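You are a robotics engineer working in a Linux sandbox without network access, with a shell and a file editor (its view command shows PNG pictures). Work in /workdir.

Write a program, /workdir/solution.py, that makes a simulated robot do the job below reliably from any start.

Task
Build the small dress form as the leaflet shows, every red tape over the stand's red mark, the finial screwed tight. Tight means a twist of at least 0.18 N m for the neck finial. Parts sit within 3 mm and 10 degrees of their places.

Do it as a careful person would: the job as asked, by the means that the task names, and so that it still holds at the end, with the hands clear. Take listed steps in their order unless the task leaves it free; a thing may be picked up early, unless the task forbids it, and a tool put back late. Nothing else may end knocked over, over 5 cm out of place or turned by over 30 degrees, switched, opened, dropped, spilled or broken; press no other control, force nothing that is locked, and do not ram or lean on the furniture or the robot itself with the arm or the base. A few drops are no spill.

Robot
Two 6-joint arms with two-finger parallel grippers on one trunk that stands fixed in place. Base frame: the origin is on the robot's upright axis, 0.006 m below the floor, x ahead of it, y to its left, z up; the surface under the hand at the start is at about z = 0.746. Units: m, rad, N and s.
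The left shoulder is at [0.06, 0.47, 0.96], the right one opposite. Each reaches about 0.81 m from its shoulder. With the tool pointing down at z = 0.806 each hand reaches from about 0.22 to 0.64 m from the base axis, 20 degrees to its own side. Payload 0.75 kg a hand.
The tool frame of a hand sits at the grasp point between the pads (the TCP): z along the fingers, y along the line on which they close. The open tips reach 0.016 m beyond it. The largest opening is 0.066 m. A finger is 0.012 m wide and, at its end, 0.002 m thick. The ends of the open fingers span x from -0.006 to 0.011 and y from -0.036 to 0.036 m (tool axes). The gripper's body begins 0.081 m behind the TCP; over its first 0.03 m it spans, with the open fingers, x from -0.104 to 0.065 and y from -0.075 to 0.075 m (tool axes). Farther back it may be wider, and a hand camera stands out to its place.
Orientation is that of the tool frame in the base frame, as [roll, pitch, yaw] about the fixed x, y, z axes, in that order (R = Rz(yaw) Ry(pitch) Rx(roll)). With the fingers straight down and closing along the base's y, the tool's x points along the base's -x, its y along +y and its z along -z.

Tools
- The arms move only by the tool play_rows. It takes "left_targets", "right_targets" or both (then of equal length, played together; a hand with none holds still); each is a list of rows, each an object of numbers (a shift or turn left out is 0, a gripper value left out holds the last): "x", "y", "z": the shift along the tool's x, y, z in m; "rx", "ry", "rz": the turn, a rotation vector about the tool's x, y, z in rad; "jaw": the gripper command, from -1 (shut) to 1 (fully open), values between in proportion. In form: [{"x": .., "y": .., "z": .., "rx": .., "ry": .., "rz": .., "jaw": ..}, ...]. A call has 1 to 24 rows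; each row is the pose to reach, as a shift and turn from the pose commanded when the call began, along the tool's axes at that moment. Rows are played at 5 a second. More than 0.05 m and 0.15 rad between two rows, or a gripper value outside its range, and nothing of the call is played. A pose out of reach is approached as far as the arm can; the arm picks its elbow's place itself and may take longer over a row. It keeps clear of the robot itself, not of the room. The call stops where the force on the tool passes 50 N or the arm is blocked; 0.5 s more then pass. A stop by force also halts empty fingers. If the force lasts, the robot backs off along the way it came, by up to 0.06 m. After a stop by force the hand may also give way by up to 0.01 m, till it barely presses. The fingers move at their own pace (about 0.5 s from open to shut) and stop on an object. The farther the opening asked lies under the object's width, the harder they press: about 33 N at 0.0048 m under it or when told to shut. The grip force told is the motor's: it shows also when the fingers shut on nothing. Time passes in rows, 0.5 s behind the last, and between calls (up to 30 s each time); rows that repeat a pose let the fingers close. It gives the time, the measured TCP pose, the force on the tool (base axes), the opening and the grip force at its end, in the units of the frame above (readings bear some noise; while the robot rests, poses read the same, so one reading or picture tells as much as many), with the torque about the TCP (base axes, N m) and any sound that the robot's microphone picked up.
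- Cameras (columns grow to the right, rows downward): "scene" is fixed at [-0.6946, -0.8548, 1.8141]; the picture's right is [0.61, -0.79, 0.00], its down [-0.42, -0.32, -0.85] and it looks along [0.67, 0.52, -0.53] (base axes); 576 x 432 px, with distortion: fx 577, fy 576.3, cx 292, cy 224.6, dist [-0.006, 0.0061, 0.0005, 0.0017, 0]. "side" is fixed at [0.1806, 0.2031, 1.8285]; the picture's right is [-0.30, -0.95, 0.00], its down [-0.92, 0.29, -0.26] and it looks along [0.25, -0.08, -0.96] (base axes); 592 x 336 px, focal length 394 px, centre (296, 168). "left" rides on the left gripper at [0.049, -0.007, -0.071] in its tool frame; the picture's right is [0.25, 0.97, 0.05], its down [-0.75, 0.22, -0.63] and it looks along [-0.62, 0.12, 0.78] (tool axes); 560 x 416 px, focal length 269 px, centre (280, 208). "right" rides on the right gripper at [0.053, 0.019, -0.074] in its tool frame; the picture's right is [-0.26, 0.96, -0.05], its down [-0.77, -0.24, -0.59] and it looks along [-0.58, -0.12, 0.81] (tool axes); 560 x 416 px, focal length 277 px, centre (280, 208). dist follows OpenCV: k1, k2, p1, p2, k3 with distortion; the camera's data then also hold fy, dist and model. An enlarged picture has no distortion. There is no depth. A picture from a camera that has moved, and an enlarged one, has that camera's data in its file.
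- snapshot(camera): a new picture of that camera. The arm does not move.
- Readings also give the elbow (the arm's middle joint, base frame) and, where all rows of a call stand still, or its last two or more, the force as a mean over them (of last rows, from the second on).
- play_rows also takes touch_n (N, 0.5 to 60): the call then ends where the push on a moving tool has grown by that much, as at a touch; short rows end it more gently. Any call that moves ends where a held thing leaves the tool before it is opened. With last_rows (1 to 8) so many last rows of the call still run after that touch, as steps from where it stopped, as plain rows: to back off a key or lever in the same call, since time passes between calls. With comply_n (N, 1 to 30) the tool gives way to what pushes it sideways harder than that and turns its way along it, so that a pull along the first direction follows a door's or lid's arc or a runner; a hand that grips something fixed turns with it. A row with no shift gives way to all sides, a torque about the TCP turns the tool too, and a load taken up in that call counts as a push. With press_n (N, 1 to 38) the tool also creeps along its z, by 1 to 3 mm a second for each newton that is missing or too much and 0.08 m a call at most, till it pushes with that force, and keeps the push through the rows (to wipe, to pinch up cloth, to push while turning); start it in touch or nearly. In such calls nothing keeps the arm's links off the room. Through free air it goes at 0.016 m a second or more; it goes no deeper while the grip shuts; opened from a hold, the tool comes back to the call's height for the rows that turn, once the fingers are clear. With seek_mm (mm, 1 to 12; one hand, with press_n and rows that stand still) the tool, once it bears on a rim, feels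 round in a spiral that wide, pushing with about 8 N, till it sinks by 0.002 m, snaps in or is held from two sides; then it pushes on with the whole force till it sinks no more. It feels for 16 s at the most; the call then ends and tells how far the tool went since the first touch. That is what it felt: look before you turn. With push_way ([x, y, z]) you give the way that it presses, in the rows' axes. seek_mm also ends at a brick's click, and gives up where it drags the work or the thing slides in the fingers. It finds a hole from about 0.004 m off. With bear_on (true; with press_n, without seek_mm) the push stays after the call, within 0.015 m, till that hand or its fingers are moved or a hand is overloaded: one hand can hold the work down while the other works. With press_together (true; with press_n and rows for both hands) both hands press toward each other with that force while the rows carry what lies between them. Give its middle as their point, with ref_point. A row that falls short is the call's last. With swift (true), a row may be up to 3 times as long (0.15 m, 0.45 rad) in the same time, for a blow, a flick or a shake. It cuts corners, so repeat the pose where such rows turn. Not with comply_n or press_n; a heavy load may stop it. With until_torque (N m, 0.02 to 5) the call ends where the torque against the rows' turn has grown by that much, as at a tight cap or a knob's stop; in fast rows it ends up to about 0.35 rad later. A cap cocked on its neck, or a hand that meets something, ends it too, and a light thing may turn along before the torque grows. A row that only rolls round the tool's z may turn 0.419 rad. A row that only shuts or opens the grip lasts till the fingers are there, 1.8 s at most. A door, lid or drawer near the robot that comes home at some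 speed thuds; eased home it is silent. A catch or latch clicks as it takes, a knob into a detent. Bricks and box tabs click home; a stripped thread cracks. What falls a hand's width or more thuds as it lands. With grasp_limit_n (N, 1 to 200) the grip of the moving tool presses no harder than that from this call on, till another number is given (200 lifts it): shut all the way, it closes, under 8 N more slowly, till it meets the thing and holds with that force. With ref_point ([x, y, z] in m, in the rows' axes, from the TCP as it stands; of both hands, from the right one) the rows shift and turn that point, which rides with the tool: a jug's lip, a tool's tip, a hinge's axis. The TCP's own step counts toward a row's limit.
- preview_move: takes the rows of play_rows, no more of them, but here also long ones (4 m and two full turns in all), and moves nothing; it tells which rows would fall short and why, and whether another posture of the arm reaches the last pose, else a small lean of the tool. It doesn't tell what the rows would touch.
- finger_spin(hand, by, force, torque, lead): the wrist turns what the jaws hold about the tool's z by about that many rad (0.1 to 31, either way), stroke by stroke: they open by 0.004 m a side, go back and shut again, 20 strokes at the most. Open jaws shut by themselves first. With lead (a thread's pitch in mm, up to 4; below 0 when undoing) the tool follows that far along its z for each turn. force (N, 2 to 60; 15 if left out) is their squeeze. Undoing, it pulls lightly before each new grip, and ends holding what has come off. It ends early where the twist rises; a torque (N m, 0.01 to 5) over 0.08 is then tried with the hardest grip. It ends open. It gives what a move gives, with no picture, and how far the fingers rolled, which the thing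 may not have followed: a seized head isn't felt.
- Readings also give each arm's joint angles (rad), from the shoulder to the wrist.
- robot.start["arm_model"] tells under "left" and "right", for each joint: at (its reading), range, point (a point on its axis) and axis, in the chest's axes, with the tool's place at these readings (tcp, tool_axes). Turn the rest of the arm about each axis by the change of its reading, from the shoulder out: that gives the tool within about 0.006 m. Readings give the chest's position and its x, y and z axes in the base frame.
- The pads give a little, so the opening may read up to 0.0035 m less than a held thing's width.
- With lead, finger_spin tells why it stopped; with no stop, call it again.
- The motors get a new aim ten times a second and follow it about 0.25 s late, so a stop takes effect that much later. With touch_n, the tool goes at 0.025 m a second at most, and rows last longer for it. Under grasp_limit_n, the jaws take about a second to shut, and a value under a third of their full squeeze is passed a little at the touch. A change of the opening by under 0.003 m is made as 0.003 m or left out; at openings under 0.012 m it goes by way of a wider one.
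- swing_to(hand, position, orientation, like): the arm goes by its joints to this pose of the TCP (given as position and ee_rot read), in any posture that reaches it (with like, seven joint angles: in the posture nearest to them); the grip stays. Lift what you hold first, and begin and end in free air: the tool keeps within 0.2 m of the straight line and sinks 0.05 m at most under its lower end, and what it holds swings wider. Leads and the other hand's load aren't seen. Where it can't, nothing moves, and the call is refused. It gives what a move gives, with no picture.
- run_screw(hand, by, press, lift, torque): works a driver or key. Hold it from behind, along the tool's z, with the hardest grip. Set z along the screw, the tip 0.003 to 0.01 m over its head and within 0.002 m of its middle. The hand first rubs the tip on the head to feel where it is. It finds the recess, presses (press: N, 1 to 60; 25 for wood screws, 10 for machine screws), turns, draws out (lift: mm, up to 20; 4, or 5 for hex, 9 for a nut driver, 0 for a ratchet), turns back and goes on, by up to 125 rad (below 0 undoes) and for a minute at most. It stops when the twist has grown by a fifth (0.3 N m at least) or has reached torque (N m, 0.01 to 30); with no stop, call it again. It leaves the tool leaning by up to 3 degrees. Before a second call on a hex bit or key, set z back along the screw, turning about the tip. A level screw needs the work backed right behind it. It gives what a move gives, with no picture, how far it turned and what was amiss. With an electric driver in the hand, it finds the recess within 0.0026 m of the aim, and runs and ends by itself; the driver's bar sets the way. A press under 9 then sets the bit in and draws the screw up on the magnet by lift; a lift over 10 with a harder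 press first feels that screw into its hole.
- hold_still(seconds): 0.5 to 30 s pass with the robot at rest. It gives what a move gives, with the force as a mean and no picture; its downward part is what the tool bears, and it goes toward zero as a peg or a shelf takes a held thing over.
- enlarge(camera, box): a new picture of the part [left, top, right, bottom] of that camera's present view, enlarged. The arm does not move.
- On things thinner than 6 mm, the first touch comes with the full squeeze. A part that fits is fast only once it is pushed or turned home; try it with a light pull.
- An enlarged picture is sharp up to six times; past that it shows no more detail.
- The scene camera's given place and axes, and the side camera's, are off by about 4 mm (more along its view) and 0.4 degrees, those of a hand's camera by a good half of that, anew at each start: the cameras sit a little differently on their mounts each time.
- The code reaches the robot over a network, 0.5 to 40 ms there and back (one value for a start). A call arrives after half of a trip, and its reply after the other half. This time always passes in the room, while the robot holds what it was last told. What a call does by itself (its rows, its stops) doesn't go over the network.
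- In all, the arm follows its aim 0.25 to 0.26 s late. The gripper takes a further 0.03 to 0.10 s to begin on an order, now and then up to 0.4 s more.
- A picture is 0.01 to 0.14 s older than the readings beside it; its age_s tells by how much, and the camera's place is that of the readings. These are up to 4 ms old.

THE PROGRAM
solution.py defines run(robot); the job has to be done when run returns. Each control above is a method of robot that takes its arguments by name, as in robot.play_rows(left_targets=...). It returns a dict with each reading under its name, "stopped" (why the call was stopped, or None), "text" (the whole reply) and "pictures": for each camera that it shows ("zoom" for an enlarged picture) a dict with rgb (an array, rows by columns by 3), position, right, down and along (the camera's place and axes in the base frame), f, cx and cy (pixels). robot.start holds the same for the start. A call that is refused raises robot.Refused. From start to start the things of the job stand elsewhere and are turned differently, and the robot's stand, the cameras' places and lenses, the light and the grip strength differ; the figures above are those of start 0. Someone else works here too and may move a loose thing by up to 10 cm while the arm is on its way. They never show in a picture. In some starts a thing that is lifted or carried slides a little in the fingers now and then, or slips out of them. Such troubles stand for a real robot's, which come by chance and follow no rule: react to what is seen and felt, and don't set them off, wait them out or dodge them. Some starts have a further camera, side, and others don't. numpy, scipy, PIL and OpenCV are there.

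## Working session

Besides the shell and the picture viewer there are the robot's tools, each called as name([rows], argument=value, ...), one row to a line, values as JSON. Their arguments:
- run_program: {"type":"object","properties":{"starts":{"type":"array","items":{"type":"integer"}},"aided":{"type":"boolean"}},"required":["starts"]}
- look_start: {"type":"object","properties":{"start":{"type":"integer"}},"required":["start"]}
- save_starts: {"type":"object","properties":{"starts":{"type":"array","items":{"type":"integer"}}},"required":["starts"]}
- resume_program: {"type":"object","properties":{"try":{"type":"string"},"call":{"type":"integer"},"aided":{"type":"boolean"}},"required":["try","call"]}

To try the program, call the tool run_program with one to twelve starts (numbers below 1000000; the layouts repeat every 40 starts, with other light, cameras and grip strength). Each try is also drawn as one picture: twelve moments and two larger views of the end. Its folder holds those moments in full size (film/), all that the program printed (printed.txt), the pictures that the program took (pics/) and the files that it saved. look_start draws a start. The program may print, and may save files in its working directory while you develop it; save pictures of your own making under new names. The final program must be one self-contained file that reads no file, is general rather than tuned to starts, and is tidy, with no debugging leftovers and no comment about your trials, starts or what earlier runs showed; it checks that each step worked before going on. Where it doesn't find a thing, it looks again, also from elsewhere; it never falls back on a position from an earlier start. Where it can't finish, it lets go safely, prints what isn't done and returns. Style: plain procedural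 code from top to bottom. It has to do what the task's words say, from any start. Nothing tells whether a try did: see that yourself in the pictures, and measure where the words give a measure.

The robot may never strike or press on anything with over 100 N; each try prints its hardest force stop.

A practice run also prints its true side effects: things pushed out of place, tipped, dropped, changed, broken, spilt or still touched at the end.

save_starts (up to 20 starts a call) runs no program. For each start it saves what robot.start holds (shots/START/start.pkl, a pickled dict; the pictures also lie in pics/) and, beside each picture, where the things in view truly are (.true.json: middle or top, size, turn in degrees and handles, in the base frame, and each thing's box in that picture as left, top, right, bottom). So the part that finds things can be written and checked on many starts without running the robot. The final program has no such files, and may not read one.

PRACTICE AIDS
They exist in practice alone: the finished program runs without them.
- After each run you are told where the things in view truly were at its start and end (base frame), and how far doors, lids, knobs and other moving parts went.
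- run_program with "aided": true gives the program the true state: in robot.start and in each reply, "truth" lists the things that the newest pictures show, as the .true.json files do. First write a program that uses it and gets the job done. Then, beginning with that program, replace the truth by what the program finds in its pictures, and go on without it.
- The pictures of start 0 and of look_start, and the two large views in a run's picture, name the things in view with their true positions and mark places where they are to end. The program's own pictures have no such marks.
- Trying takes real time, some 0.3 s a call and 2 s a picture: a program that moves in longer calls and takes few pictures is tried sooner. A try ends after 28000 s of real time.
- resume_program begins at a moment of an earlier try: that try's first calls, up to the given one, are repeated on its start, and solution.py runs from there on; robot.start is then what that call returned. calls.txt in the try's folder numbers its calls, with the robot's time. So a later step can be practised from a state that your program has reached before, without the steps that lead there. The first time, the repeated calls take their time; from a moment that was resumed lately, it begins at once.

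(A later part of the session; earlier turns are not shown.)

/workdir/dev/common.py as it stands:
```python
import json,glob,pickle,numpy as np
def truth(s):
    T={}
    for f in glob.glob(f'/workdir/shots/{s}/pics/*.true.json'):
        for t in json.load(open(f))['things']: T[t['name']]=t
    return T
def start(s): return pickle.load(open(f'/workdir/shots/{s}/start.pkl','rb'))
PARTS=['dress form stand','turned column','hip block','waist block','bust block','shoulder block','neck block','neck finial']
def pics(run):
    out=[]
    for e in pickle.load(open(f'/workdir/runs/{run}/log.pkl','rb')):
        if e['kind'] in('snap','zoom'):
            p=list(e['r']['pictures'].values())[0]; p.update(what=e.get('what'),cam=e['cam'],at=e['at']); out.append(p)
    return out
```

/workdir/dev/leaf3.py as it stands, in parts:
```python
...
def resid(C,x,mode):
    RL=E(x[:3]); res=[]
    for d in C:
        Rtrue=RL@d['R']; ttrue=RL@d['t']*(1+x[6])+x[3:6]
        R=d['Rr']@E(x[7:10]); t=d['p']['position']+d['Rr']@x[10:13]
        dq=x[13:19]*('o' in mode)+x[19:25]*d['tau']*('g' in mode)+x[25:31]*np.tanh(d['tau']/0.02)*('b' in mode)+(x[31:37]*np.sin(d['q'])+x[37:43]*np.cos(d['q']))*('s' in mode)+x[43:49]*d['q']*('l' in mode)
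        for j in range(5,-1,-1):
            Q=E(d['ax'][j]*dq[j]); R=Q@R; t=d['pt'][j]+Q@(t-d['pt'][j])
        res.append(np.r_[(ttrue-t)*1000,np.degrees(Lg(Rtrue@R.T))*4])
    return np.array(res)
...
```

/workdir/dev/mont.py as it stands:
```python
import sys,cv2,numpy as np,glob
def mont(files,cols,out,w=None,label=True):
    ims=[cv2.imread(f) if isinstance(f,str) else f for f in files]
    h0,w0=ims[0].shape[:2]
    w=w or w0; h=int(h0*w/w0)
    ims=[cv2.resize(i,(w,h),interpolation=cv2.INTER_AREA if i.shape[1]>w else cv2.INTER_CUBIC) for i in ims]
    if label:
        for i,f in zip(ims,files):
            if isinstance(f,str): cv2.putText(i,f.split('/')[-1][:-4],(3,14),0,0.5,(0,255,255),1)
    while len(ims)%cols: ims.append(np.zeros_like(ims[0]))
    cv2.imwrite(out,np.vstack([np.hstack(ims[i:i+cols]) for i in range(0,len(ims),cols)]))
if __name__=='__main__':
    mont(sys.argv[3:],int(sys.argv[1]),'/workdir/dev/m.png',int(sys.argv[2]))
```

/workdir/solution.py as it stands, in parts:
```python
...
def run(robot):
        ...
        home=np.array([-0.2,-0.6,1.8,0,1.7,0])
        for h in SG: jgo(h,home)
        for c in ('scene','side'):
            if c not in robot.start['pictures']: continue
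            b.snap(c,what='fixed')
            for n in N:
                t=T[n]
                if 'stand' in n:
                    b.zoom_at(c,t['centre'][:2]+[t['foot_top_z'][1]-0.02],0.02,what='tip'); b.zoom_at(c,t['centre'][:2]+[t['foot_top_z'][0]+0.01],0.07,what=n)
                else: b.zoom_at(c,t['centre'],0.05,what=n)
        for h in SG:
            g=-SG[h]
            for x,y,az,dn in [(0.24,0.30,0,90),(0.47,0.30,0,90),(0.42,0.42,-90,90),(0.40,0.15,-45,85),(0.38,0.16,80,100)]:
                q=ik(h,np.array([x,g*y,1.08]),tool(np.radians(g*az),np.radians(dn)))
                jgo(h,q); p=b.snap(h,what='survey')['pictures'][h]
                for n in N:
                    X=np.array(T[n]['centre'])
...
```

View /workdir/dev/m.png

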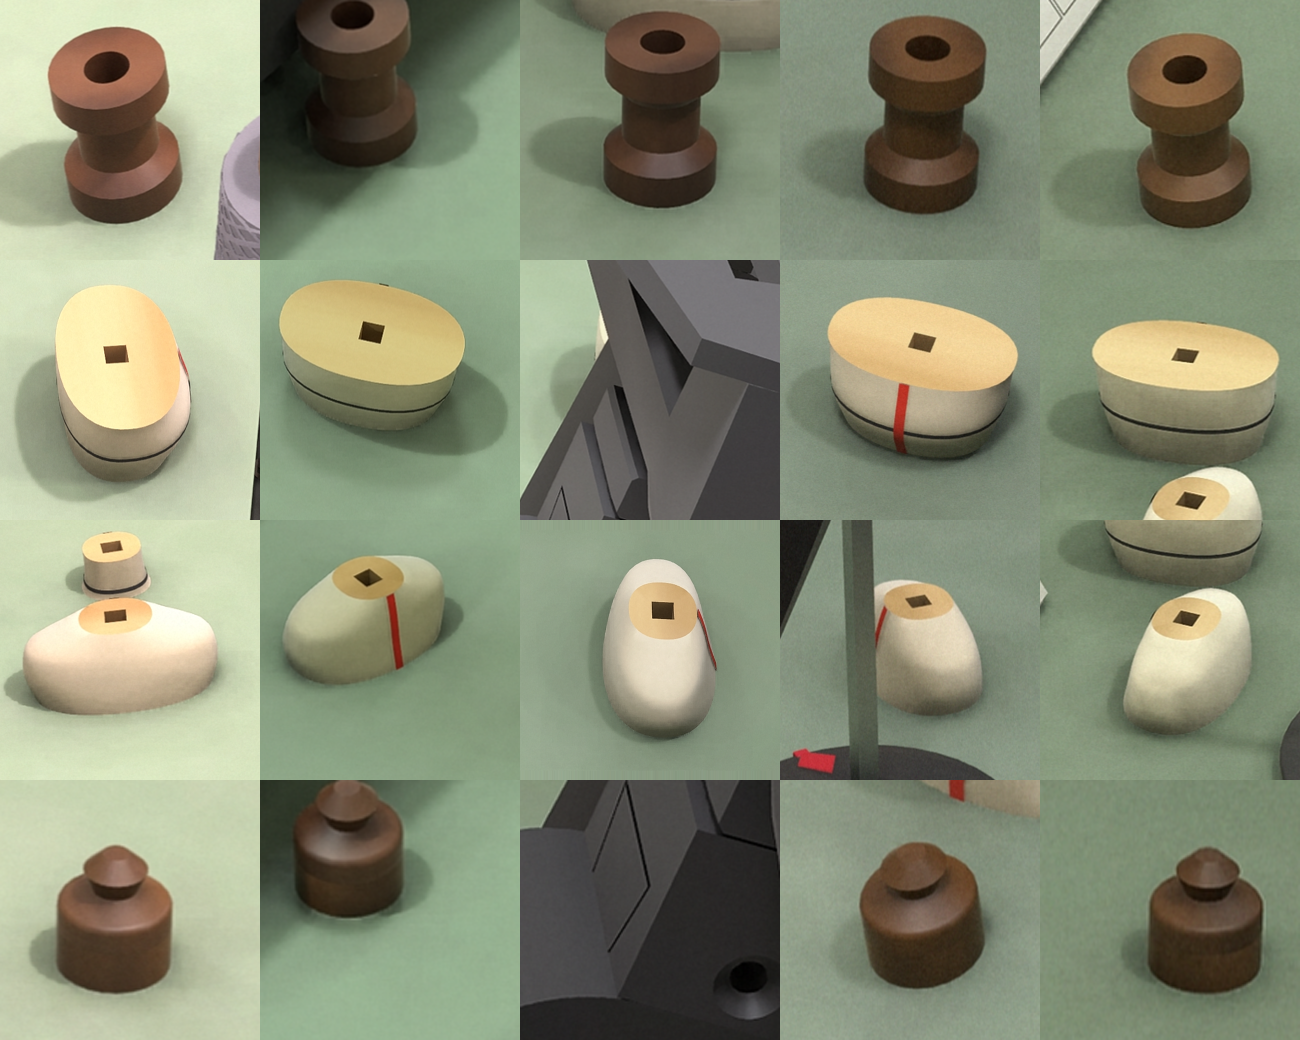

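```bash
cd /workdir; mkdir -p src; cat > src/00_head.py <<'E'
"""Builds the small dress form: column, hip, waist, bust, shoulder and neck go on the stand's rod, then the finial."""
import cv2
import numpy as np
from scipy import ndimage
from scipy.spatial.transform import Rotation

E
cat > src/20_geom.py <<'E'

# ---------------------------------------------------------------- poses

def rot(vector):
    return cv2.Rodrigues(np.asarray(vector, float))[0]


def rotvec(R):
    return Rotation.from_matrix(R).as_rotvec()


def rot_y(a):
    c, s = np.cos(a), np.sin(a)
    return np.array([[c, 0, s], [0, 1, 0], [-s, 0, c]])


def rot_z(a):
    c, s = np.cos(a), np.sin(a)
    return np.array([[c, -s, 0], [s, c, 0], [0, 0, 1]])


def pose(R, p):
    T = np.eye(4)
    T[:3, :3], T[:3, 3] = R, p
    return T


def inverse(T):
    return pose(T[:3, :3].T, -T[:3, :3].T @ T[:3, 3])


def carry(T, points):
    return np.asarray(points) @ T[:3, :3].T + T[:3, 3]


def shifted(T, shift):
    return pose(T[:3, :3], T[:3, 3] + shift)


def raised(T, height):
    return shifted(T, UP * height)


def nudged(T, twist):
    """T shifted by twist[:3] and turned about its own origin by twist[3:]."""
    return pose(rot(twist[3:]) @ T[:3, :3], T[:3, 3] + twist[:3])


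def twist_between(A, B):
    return np.r_[B[:3, 3] - A[:3, 3], rotvec(B[:3, :3] @ A[:3, :3].T)]


def spun(T, angle):
    return pose(T[:3, :3] @ rot_z(angle), T[:3, 3])


def norm(v):
    return np.linalg.norm(v, axis=-1)


def unit(v):
    return v / np.maximum(norm(v), 1e-12)[..., None]


def wrap(a):
    return (a + np.pi) % (2 * np.pi) - np.pi


def yaw_of(T):
    return np.arctan2(T[1, 0], T[0, 0])


def cross_matrix(v):
    return np.array([[0, -v[2], v[1]], [v[2], 0, -v[0]], [-v[1], v[0], 0]])

E
cat > src/40_edges.py <<'E'

# ---------------------------------------------------------------- fitting a shape to a picture

def build_mesh(shape):
    """Rings of points round the part's axis, and the edges between its facets with both facets' normals."""
    rows = np.array([r + r[1:] * 2 if len(r) == 2 else r for r in shape["rows"]], float) / 1000
    angle = np.arange(72) * np.pi / 36
    c, s = np.cos(angle), np.sin(angle)
    rings = []
    for k, (z, a, front, back) in enumerate(rows):
        n = 200 if k in shape.get("square", ()) else shape.get("power", 2)
        r = (abs(c) ** n + abs(s) ** n) ** (-1 / n)
        rings.append(np.c_[a * r * c, np.where(s < 0, front, back) * r * s, np.full(72, z)])
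    V = np.array(rings)
    W = np.roll(V, -1, 1)
    cap = np.tile(UP, (1, 72, 1))
    N = np.concatenate([-cap, unit(np.cross(W[1:] - V[:-1], V[1:] - W[:-1])), cap])
    pairs = ((V, V[:-1]), (W, V[1:]), (N[:-1], np.roll(N[1:-1], 1, 1)), (N[1:], N[1:-1]))
    edges = [np.concatenate([a.reshape(-1, 3), b.reshape(-1, 3)]) for a, b in pairs]
    return dict(shape, rows=rows, V=V, N=N, edges=edges, height=rows[-1, 0], radius=rows[:, 1].max(),
                marks=surface_marks(shape, V, N))


def on_wall(V, N, z, column):
    """Points and normals of the side wall at heights z, in the given columns of the mesh."""
    levels = V[:, 0, 2]
    k = np.clip(np.searchsorted(levels, z) - 1, 0, len(levels) - 2)
    t = ((z - levels[k]) / (levels[k + 1] - levels[k]))[:, None]
    return V[k, column] * (1 - t) + V[k + 1, column] * t, unit(N[k + 1, column] + N[k + 1, column - 1])


def along_polygon(corners, steps):
    corners = np.array(corners, float)
    side = np.roll(corners, -1, 0) - corners
    t = np.linspace(0.2, 0.8, steps)[None, :, None]
    return (corners[:, None] + t * side[:, None]).reshape(-1, 3), np.repeat(unit(side), steps, 0)


def surface_marks(shape, V, N):
    """Lines drawn on a part, as rows of: point, direction, two normals that must face the camera, kind."""
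    marks = []
    top, columns = V[-1, 0, 2], np.arange(0, 72, 2)

    def add(points, directions, first, second, kind):
        first, second = np.broadcast_to(first, points.shape), np.broadcast_to(second, points.shape)
        marks.append(np.c_[points, unit(directions), first, second, np.full(len(points), kind)])

    for level, z, way in ((-1, top, 1), (0, 0.0, -1)):
        if "hole" in shape:
            ring, h = V[level], shape["hole"] / 1000
            add(ring[columns], way * (ring[columns + 1] - ring[columns - 1]), way * UP, N[level - way, columns], RIM)
            add(*along_polygon([(h, h, z), (-h, h, z), (-h, -h, z), (h, -h, z)][::way], 6), way * UP, way * UP, HOLE)
        if "bore" in shape:
            out = unit(V[0, ::3] * [1, 1, 0])
            add(out * shape["bore"] / 1000 + z * UP, way * np.cross(UP, out), way * UP, way * UP, HOLE)
    if "band" in shape:
        points, normals = on_wall(V, N, np.full(36, shape["band"] / 1000), columns)
        sideways = unit(np.cross(UP, normals))
        add(points + BAND_PROUD * normals, sideways, normals, unit(np.cross(sideways, V[-1, columns] - points)), BAND)
    if "hole" in shape:
        points, normals = on_wall(V, N, np.linspace(0.1, 0.92, 12) * top, np.full(12, 54))
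        add(points + TAPE_PROUD * normals, np.cross(normals, [1, 0, 0]), normals, N[-2, 54], TAPE)
    if "diamond" in shape:
        add(*along_polygon(np.array(shape["diamond"]) / 1000, 5), UP, UP, DIAMOND)
    return np.concatenate(marks) if marks else np.zeros((0, 13))


def project(view, points):
    """Pixels and depths of points given in the base frame."""
    local = (np.asarray(points) - view["T"][:3, 3]) @ view["T"][:3, :3]
    return local[..., :2] / np.maximum(local[..., 2:], 0.005) * view["f"] + view["c"], local[..., 2]


def inside(view, uv, border=0):
    h, w = view["rgb"].shape[:2]
    return (uv[..., 0] >= border) & (uv[..., 1] >= border) & (uv[..., 0] <= w - 1 - border) & (uv[..., 1] <= h - 1 - border)


def lookup(image, uv):
    h, w = image.shape[:2]
    return image[np.clip(np.rint(uv[..., 1]), 0, h - 1).astype(int), np.clip(np.rint(uv[..., 0]), 0, w - 1).astype(int)]


def fill_hull(mask, uv):
    if len(uv) > 2:
        cv2.fillConvexPoly(mask, cv2.convexHull((np.clip(uv, -2e4, 2e4) * 8).astype(np.int32)), 1, shift=3)


def silhouette(view, name, T, scale):
    uv, depth = project(view, carry(T, MESH[name]["V"] * scale))
    mask = np.zeros(view["rgb"].shape[:2], np.uint8)
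    for k in range(len(uv) - 1):
        fill_hull(mask, uv[k:k + 2][depth[k:k + 2] > 0.005])
    return mask


def expected_edges(view, name, T, scale):
    """Points of the part where the picture should show an edge or a line, with their normals in the picture."""
    mesh = MESH[name]
    eye = carry(inverse(T), view["T"][:3, 3]) / scale
    A, B, first, second = mesh["edges"]
    d1, d2 = ((eye - A) * first).sum(1), ((eye - A) * second).sum(1)
    k = np.flatnonzero(d1 * d2 < 0)
    length = np.r_[0, np.cumsum(norm(unit(A[k] - eye) - unit(B[k] - eye)))]
    where = np.interp(np.linspace(0.002, 0.998, mesh.get("samples", 110)) * length[-1], length, np.arange(len(length)))
    k = k[where.astype(int)]
    points = A[k] + (where % 1)[:, None] * (B[k] - A[k])
    normals = first[k] * abs(d2[k, None]) + second[k] * abs(d1[k, None])
    marks = mesh["marks"]
    ray = unit(eye - marks[:, :3])
    facing = np.minimum((ray * marks[:, 6:9]).sum(1), (ray * marks[:, 9:12]).sum(1)) > 0.22
    kinds = np.r_[np.full(len(points), OUTLINE), marks[facing, 12]].astype(int)
    points = np.r_[points, marks[facing, :3]]
    normals = np.r_[normals, np.cross(marks[facing, 3:6], ray[facing])]
    normals = unit((normals @ T[:3, :3].T @ view["T"][:3, :3])[:, :2])
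    uv, depth = project(view, carry(T, points * scale))
    outer = (kinds != OUTLINE) | (lookup(silhouette(view, name, T, scale), uv + 2 * normals) == 0) | ~inside(view, uv, 3)
    keep = outer & inside(view, uv, 3) & (depth > 0.015) & ~lookup(view["hidden"], uv)
    return points[keep], uv[keep], normals[keep], kinds[keep], keep.sum() / max(outer.sum(), 1)


def find_edges(view, uv, normals, kinds, reach):
    """For each expected edge: how far along its normal the picture shows it, and how clearly."""
    pitch = max(0.5, reach / 14)
    t = np.arange(-20, 21) * pitch
    profile = 0
    for side in (-1.2, 0, 1.2):
        at = (uv + side * normals[:, ::-1] * [1, -1])[:, None] + t[None, :, None] * normals[:, None]
        profile = profile + cv2.remap(view["rgb"], at.astype(np.float32), None, cv2.INTER_LINEAR, borderMode=cv2.BORDER_REPLICATE) / 3
    blur = max(1.0, 0.9 / pitch)
    level = ndimage.gaussian_filter1d(profile, 3 * blur, axis=1) + 25
    slope = ndimage.gaussian_filter1d(profile, blur, axis=1, order=1) * 3 * blur
    rise = slope / level
    brighter, redder, bluer = rise.mean(2), rise[..., 0] - rise[..., 1], rise[..., 2] - rise[..., 1]
    wide = max(blur, view["px_per_mm"] * 0.6 / pitch)
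    dip = (ndimage.gaussian_filter1d(profile, wide, axis=1, order=2) / level).mean(2) * 2 * wide ** 2
    wide = max(blur, view["px_per_mm"] * 1.5 / pitch)
    red = (profile[..., 0] - profile[..., 1]) / (profile[..., 0] + profile[..., 1] + 30)
    streak = -ndimage.gaussian_filter1d(red, wide, axis=1, order=2, mode="nearest") * 2 * wide ** 2 * (wide < 7)
    outline = np.sqrt((0.3 * brighter) ** 2 + np.minimum(redder, 0.3 * redder) ** 2 * 4 + (0.5 * bluer) ** 2)
    strength = np.choose(kinds[:, None], [outline, bluer - redder, 0.5 * brighter, dip, streak, -0.5 * redder])
    peak = (strength >= np.roll(strength, 1, 1)) & (strength >= np.roll(strength, -1, 1)) & (abs(t) <= reach)
    merit = np.sqrt(np.clip(strength, 0, 0.5)) * np.exp(-0.7 * (t / reach) ** 2) * peak
    rows, best = np.arange(len(uv)), np.clip(merit.argmax(1), 3, len(t) - 4)
    clear = np.where(merit[rows, best] > 0, strength[rows, best], 0)
    sharp = np.where(np.isin(kinds, (BAND, TAPE))[:, None], strength, norm(slope))
    best = best + np.stack([sharp[rows, best + d] for d in (-1, 0, 1)]).argmax(0) - 1
    a, b, c = (sharp[rows, best + d] for d in (-1, 0, 1))
    offset = t[best] + pitch * np.clip(0.5 * (a - c) / np.minimum(a - 2 * b + c, -1e-9), -1, 1)
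    return offset, np.clip((clear - 0.04) / 0.08, 0, 1)


def edge_jacobian(view, T, points, normals):
    """Pixels that each edge moves along its normal for a twist of the part."""
    R = view["T"][:3, :3]
    local = (points - view["T"][:3, 3]) @ R
    pull = np.c_[normals, -(normals * local[:, :2]).sum(1) / local[:, 2]] * (view["f"] / local[:, 2:]) @ R.T
    return np.c_[pull, np.cross(points - T[:3, 3], pull)]


def fit_shape(view, name, start, scale, spread, reach_mm):
    """Moves the part from `start` till its edges lie on the picture's. spread: how far it may go, as a twist."""
    T = start
    middle = carry(T, UP * min(MESH[name]["height"] / 2, 0.025))
    view["px_per_mm"] = view["f"] / max(project(view, middle)[1], 0.03) / 1000
    fine = max(0.5, 0.12 * view["px_per_mm"])
    reach = max(reach_mm * view["px_per_mm"], 5 * fine)
    prior = np.diag(1 / np.array(spread, float) ** 2)
    reaches = [reach * 0.6 ** k for k in range(12) if reach * 0.6 ** k > 5 * fine]
    for reach in reaches[:1] + reaches + [5 * fine] * 2:
        points, uv, normals, kinds, share = expected_edges(view, name, T, scale)
        if len(points) < 15:
            return None
        offset, clear = find_edges(view, uv, normals, kinds, reach)
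        target, sigma = (uv * normals).sum(1) + offset, max(reach / 4, fine)
        for softness in (3, 1.5, 1):
            placed = carry(T, points * scale)
            miss = target - (project(view, placed)[0] * normals).sum(1)
            J = edge_jacobian(view, T, placed, normals)
            weight = clear / (1 + (miss / (sigma * softness)) ** 2) ** 2 / (2 * sigma) ** 2
            info = J.T @ (J * weight[:, None])
            T = nudged(T, np.linalg.solve(info + prior, J.T @ (weight * miss) - prior @ twist_between(start, T)))
    match = clear * np.exp(-0.5 * (miss / (1.8 * fine)) ** 2)
    by_kind = {k: match[kinds == k].mean() for k in set(kinds) if (kinds == k).sum() >= 4}
    return dict(name=name, T=T, info=info, score=match[kinds != TAPE].mean(), by_kind=by_kind, share=share, scale=scale,
                edges=(points, normals, target, kinds, match))

E
cat > dev/shapes0.py <<'E'
UP = np.array([0.0, 0.0, 1.0])
OUTLINE, RIM, HOLE, BAND, TAPE, DIAMOND = range(6)
BAND_PROUD, TAPE_PROUD = 0.0002, 0.0006
def lf(H,zs,a,f,b,n):
    from scipy.interpolate import PchipInterpolator as P
    return [(z,float(P(zs,a)(z)),float(P(zs,f)(z)),float(P(zs,b)(z))) for z in (np.linspace(0,H,n) if np.isscalar(n) else n)]
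SHAPES = {
 'stand':dict(rows=[(0,60),(7,60),(8,58),(15,20),(18,18),(18.01,4.5),(233,4.5),(239,3),(239.01,3),(248.5,3),(250,1.8)],square=(5,6,7),samples=260,diamond=[(0,-54,9.5),(7,-43,11.3),(0,-31,13.5),(-7,-43,11.3)]),
 'column':dict(rows=[(0,16),(9,16),(14,11),(31,11),(36,16),(45,16)],bore=6.5),
 'hip':dict(rows=lf(45,[0,20,45],[38,41,36],[24,25.5,23.5],[25,27,24.5],7),power=2.3,hole=4.7,band=20),
 'waist':dict(rows=lf(41,[0,26,41],[36,29,31],[23.5,19.5,21],[24.5,19.5,20.5],8),power=2.3,hole=4.7,band=26),
 'bust':dict(rows=lf(38,[0,18,38],[31,36,37],[21,28,23],[20.5,22,23],8),power=2.3,hole=4.7,band=18),
 'shoulder':dict(rows=lf(33,[0,17,22,27,33],[37,40,37,28,15],[23,19.5,18,16,13.5],[23,20.5,19,16,13.5],[0,6,12,16,19,22,25,29,33]),power=2.3,hole=4.7),
 'neck':dict(rows=lf(19,[0,6,19],[15,13,12.5],[13.5,12,11.5],[13.5,12,11.5],[0,3,7,13,19]),power=2.3,hole=4.7,band=4),
 'finial':dict(rows=[(0,12.5),(15,12.5),(17,11),(19.5,4),(23.5,7),(28,2)]),
}
E
cat > dev/vis0.py <<'E'
exec(''.join(open('/workdir/'+f).read() for f in ('src/00_head.py','dev/shapes0.py','src/20_geom.py','src/40_edges.py')))
from common import *
from mont import mont
np.set_printoptions(linewidth=200,suppress=True,precision=2)
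NAMES=['stand','column','hip','waist','bust','shoulder','neck','finial']; SHORT=dict(zip(PARTS,NAMES)); LONG=dict(zip(NAMES,PARTS))
MESH={n:build_mesh(s) for n,s in SHAPES.items()}
NOM=np.array([[120,120,250],[32,32,45],[82,53.5,45],[72.2,48.6,41],[74,51.9,38],[80,46.7,33],[30,27.55,19],[25.1,25.1,28]])/1000
def true_scale(s):
    T=truth(s%40); S=np.array([T[n]['size'] for n in PARTS]); return (S*NOM).sum()/(NOM**2).sum()
def mkview(p):
    R=Rotation.from_matrix(np.c_[p['right'],p['down'],p['along']]).as_matrix()
    return dict(T=pose(R,p['position']),f=p['f'],c=np.array([p['cx'],p['cy']])-0.5,rgb=p['rgb'].astype(np.float32),hidden=np.zeros(p['rgb'].shape[:2],bool))
def draw(view,fit,size=300,text=''):
    P,N,tg,K,M=fit['edges']; uv=project(view,carry(fit['T'],P*fit['scale']))[0]
    c=(uv.min(0)+uv.max(0))/2; h=(uv.max(0)-uv.min(0)).max()*0.6; k=size/(2*h)
    im=cv2.warpAffine(view['rgb'].astype(np.uint8)[:,:,::-1],np.array([[k,0,size/2-k*c[0]],[0,k,size/2-k*c[1]]]),(size,size),flags=cv2.INTER_CUBIC)
    for u,m in zip((uv-c)*k+size/2,M): cv2.circle(im,tuple((u*16).astype(int)),18,(255,0,0) if m>0.5 else (0,0,255),-1,cv2.LINE_AA,4)
    cv2.putText(im,'%s %s %.2f'%(text,fit['name'],fit['score']),(2,12),0,0.42,(0,255,255))
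    return im
E
cat > dev/fitshape.py <<'E'
from vis0 import *
import sys,copy,os
from scipy.optimize import least_squares
if os.path.exists('shapes.pkl'):
    SHAPES.update({k:v for k,v in pickle.load(open('shapes.pkl','rb')).items() if k not in sys.argv[1:]})
RUNS=sorted(r.split('/')[-1] for r in glob.glob('../runs/0*') if r.split('/')[-1][:3] in('009','010'))
D={}
for r in RUNS: D[int(r.split('start')[1])]=[p for p in pics(r) if p['cam'] in('scene','side') and p['what']!='fixed']
def pack(sh):
    v=[]
    for k,r in enumerate(sh['rows']):
        v+=list(r[1:]) if 'hole' in sh else list(r)
    for k in ('power','hole','band','bore'):
        if k in sh: v.append(sh[k])
    return np.array(v,float)
def unpack(sh,v):
    o=dict(sh); n=3 if 'hole' in sh else 2; K=len(sh['rows'])
    o['rows']=[(r[0],*v[3*k:3*k+3]) if n==3 else ((v[2*k] if 0<k<K-1 else r[0]),v[2*k+1]) for k,r in enumerate(sh['rows'])]; i=n*K
    for k in ('power','hole','band','bore'):
        if k in sh: o[k]=v[i]; i+=1
    return o
ims=[]
for name in sys.argv[1:]:
    sh=SHAPES[name]; MESH[name]=build_mesh(sh); obs=[]
    for s,P in D.items():
        t=truth(s)[LONG[name]]; k=true_scale(s)
        for p in P:
            if p['what']==LONG[name]:
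                v=mkview(p); T0=pose(rot_z(np.radians(t['yaw'])),t['centre'][:2]+[t['foot_top_z'][0]])
                F=[fit_shape(v,name,shifted(T0,v['T'][:3,:2]@[a,b]),k,[.01,.01,.003,1e-4,1e-4,.006],6) for a in(-.011,0,.011) for b in (-.011,0,.011)]
                F=[f for f in F if f]
                if F: obs.append([v,T0,k,max(F,key=lambda f:f['score'])])
    for it,reach in enumerate([2.5,2,1.5,1,1,.7,.7,.7]):
        x0=pack(sh); H=np.zeros((len(x0),)*2); g=np.zeros(len(x0)); med=np.median([o[3]['score'] for o in obs])
        M0=build_mesh(sh); MESH[name]=M0; Ms=[build_mesh(unpack(sh,x0+0.02*np.eye(len(x0))[i])) for i in range(len(x0))]
        A,B=M0['edges'][:2]
        for o in obs:
            v,T0,k,f=o; f=fit_shape(v,name,pose(T0[:3,:3],np.r_[f['T'][:2,3],T0[2,3]]),k,[.01,.01,.003,.003,.003,.006],2.5)
            if f is None: continue
            o[3]=f
            if f['score']<0.75*med: continue
            T=f['T']; P,uv,N,K,_=expected_edges(v,name,T,k); off,cl=find_edges(v,uv,N,K,max(2.5,reach*v['px_per_mm']))
            J=edge_jacobian(v,T,carry(T,P*k),N); dP=np.zeros((len(P),len(x0),3)); ol=K==0
            d=B-A; tt=np.clip(((P[ol,None]-A)*d).sum(2)/np.maximum((d*d).sum(1),1e-16),0,1); e=norm(A+tt[...,None]*d-P[ol,None]).argmin(1); tt=tt[np.arange(len(e)),e][:,None]
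            m=norm(M0['marks'][None,:,:3]-P[~ol,None]).argmin(1) if (~ol).any() else []
            for i,M in enumerate(Ms):
                dP[ol,i]=(M['edges'][0][e]*(1-tt)+M['edges'][1][e]*tt-P[ol])/0.02
                if len(m): dP[~ol,i]=(M['marks'][m,:3]-P[~ol])/0.02
            Js=np.einsum('pk,pik->pi',J[:,:3]@T[:3,:3]*k,dP); w=cl/(1+(off/max(.6,reach*v['px_per_mm']/2))**2)**2/0.4**2
            Hp=J.T@(J*w[:,None])+np.diag(1/np.array([.02,.02,.003,.004,.004,.008])**2); C=Js.T@(J*w[:,None])
            H+=Js.T@(Js*w[:,None])-C@np.linalg.solve(Hp,C.T); g+=Js.T@(w*off)-C@np.linalg.solve(Hp,J.T@(w*off))
        if 'hole' in sh:
            z=[r[0] for r in sh['rows']]
            for k in range(1,len(z)-1):
                for c in range(3):
                    L=np.zeros(len(x0)); a,b=1/(z[k]-z[k-1]),1/(z[k+1]-z[k]); L[[3*k-3+c,3*k+c,3*k+3+c]]=np.array([a,-a-b,b])/0.1
                    H+=np.outer(L,L); g-=L*(L@x0)
        sh=unpack(sh,x0+np.linalg.solve(H+np.eye(len(x0))*4,g))
    SHAPES[name]=sh; print(name,np.sort([o[3]['score'] for o in obs])[::3]); print(np.array(sh['rows']).round(2).tolist(),{k:round(v,2) for k,v in sh.items() if k!='rows'})
    obs.sort(key=lambda o:-o[3]['score']); ims+=[draw(o[0],o[3],240) for o in obs[::max(1,len(obs)//6)][:6]]
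pickle.dump(SHAPES,open('shapes.pkl','wb')); mont(ims,6,'m.png')
E
cd dev; export OMP_NUM_THREADS=1; time python3 fitshape.py column hip waist bust shoulder neck finial
```

```text
column [0.16 0.5  0.96 0.98]
[[0.0, 15.9], [9.97, 15.98], [14.0, 10.85], [30.77, 11.0], [34.95, 15.92], [45.0, 15.99]] {'bore': np.float64(6.18)}
hip [0.06 0.19 0.83 0.85]
[[0.0, 40.0, 23.8, 22.1], [7.5, 39.84, 24.51, 25.02], [15.0, 40.86, 24.55, 27.95], [22.5, 40.94, 24.49, 29.16], [30.0, 39.87, 24.24, 28.27], [37.5, 38.02, 23.78, 26.86], [45.0, 36.17, 23.25, 25.29]] {'power': np.float64(2.29), 'hole': np.float64(4.39), 'band': np.float64(19.79)}
waist [0.87 0.92 0.94 0.96]
[[0.0, 36.2, 23.32, 25.4], [5.86, 33.63, 22.38, 23.42], [11.71, 30.86, 21.22, 21.18], [17.57, 28.48, 20.31, 19.45], [23.43, 27.65, 20.13, 18.58], [29.29, 27.99, 20.28, 18.73], [35.14, 28.44, 20.58, 18.9], [41.0, 29.93, 22.12, 19.5]] {'power': np.float64(2.29), 'hole': np.float64(4.41), 'band': np.float64(22.95)}
bust [0.03 0.86 0.9  0.92]
[[0.0, 30.04, 22.18, 19.45], [5.43, 31.52, 24.66, 20.26], [10.86, 32.52, 26.59, 21.27], [16.29, 34.15, 28.82, 21.86], [21.71, 35.05, 28.77, 22.22], [27.14, 35.46, 27.35, 22.67], [32.57, 35.9, 25.54, 22.9], [38.0, 37.12, 23.92, 23.01]] {'power': np.float64(2.29), 'hole': np.float64(4.41), 'band': np.float64(17.58)}
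shoulder [0.   0.86 0.9  0.93]
[[0.0, 36.84, 23.84, 22.74], [6.0, 38.97, 21.44, 22.23], [12.0, 40.02, 19.76, 21.41], [16.0, 39.6, 18.72, 20.62], [19.0, 38.96, 18.19, 19.83], [22.0, 37.68, 17.49, 18.99], [25.0, 33.74, 16.55, 17.77], [29.0, 24.96, 15.19, 15.79], [33.0, 14.91, 13.7, 13.78]] {'power': np.float64(2.29), 'hole': np.float64(4.39)}
neck [0.03 0.16 0.87 0.93]
[[0.0, 15.13, 13.68, 13.56], [3.0, 13.78, 13.22, 13.36], [7.0, 12.9, 12.74, 13.05], [13.0, 12.58, 12.42, 12.69], [19.0, 12.62, 12.59, 12.61]] {'power': np.float64(2.32), 'hole': np.float64(4.39), 'band': np.float64(3.87)}
finial [0.11 0.95 0.97 0.98]
[[0.0, 12.4], [15.24, 12.46], [16.15, 11.97], [19.5, 4.0], [24.08, 6.97], [28.0, 3.2]] {}
real	0m30.527s
user	0m29.527s
sys	0m0.841s
```

View /workdir/dev/m.png

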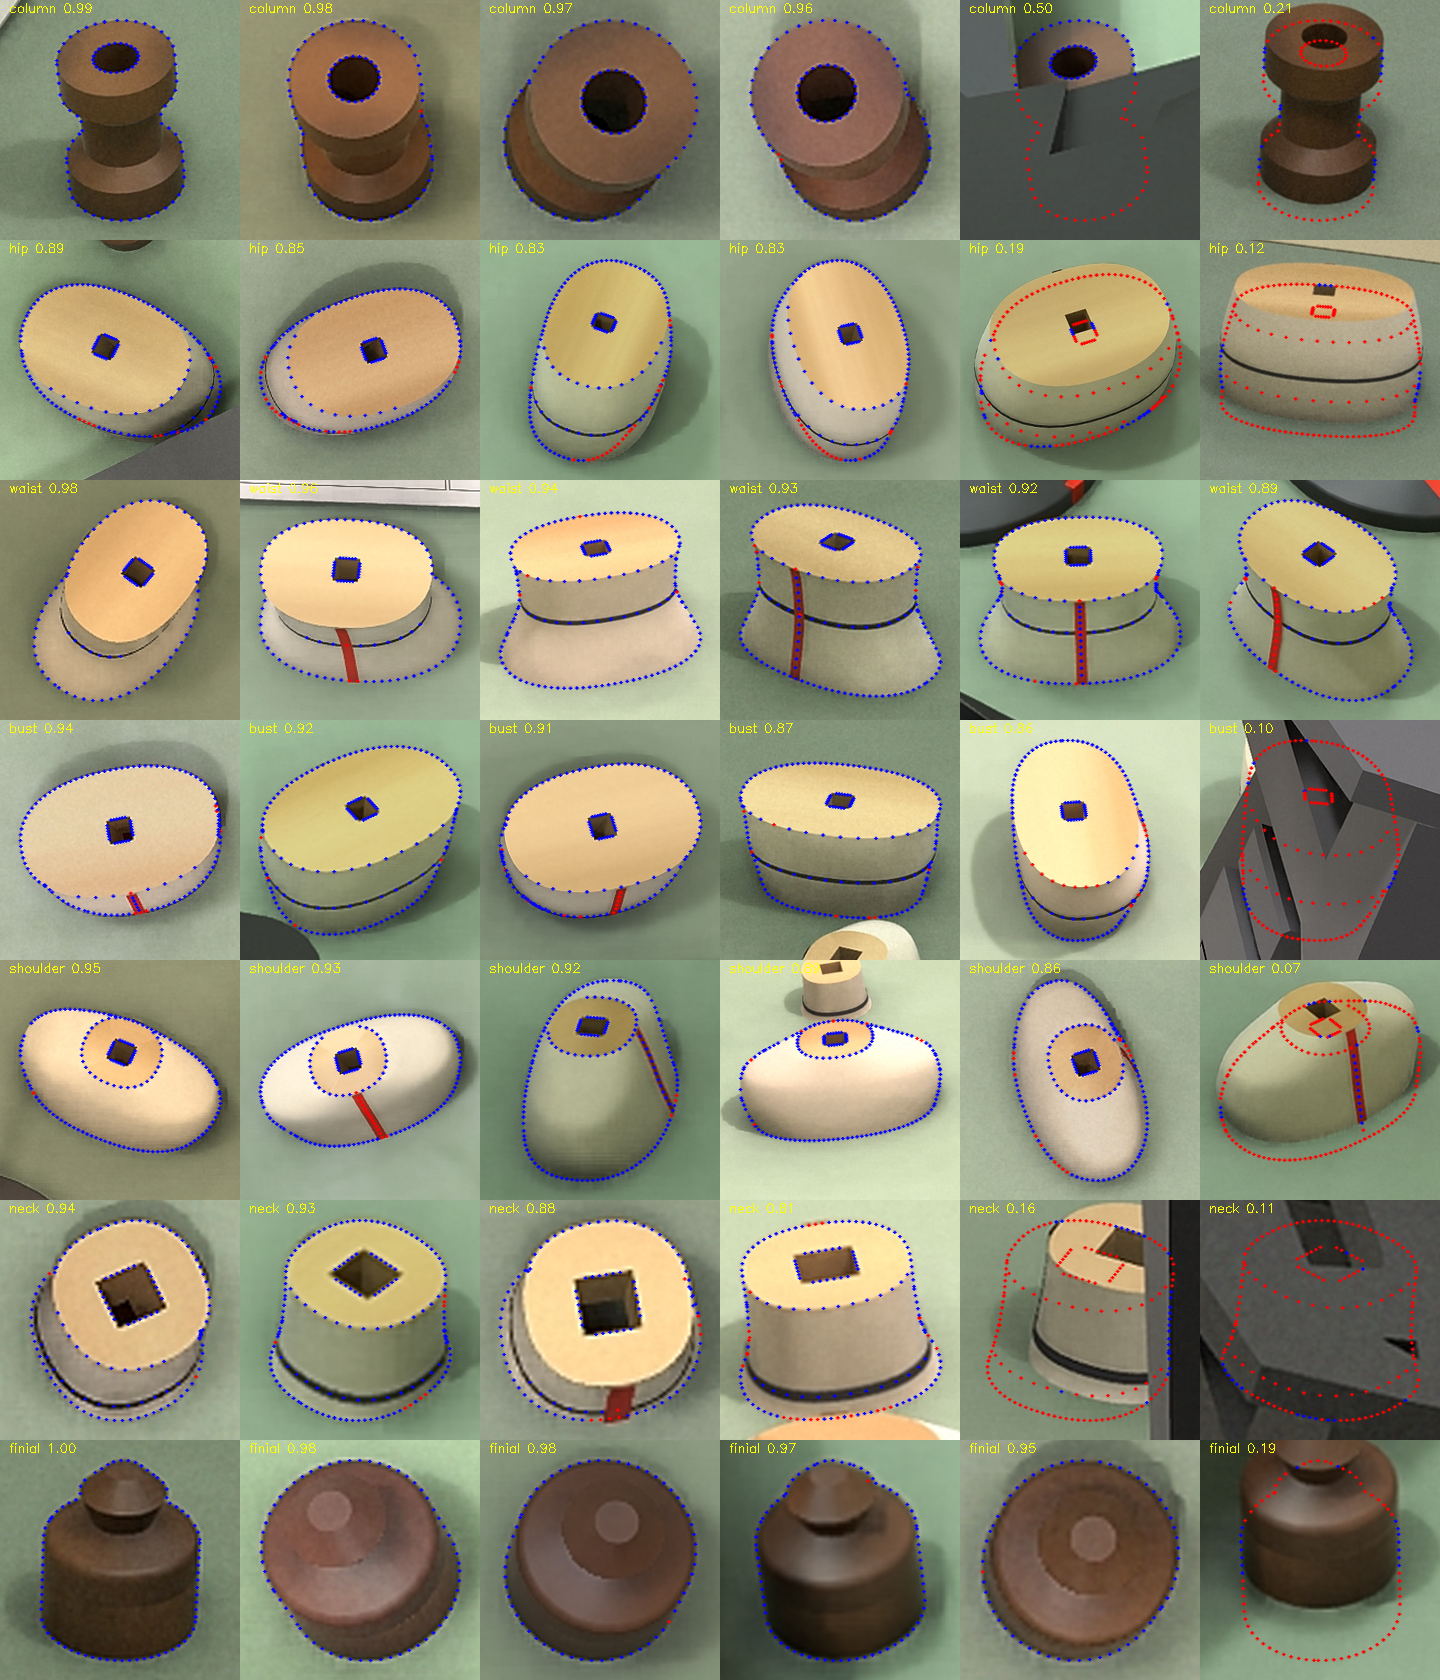

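```bash
cd /workdir && ls && ls dev src runs | head -100
```

```text
dev
pics
runs
shots
solution.py
src
start0
dev:
common.py
fitshape.py
kin0.py
leaf.pkl
leaf2.pkl
leaf2.py
leaf3.py
leafpose.py
m.png
mont.py
ref.png
sag.py
sag2.py
shapes.pkl
shapes0.py
vis0.py

runs:
003_start3
003_start8
003_start9
004_start9
005_start1
005_start18
005_start24
005_start34
006_start1
006_start24
006_start8
007_start18
008_start18
009_start10
009_start17
009_start23
009_start3
009_start31
009_start9

src:
00_head.py
20_geom.py
40_edges.py
```

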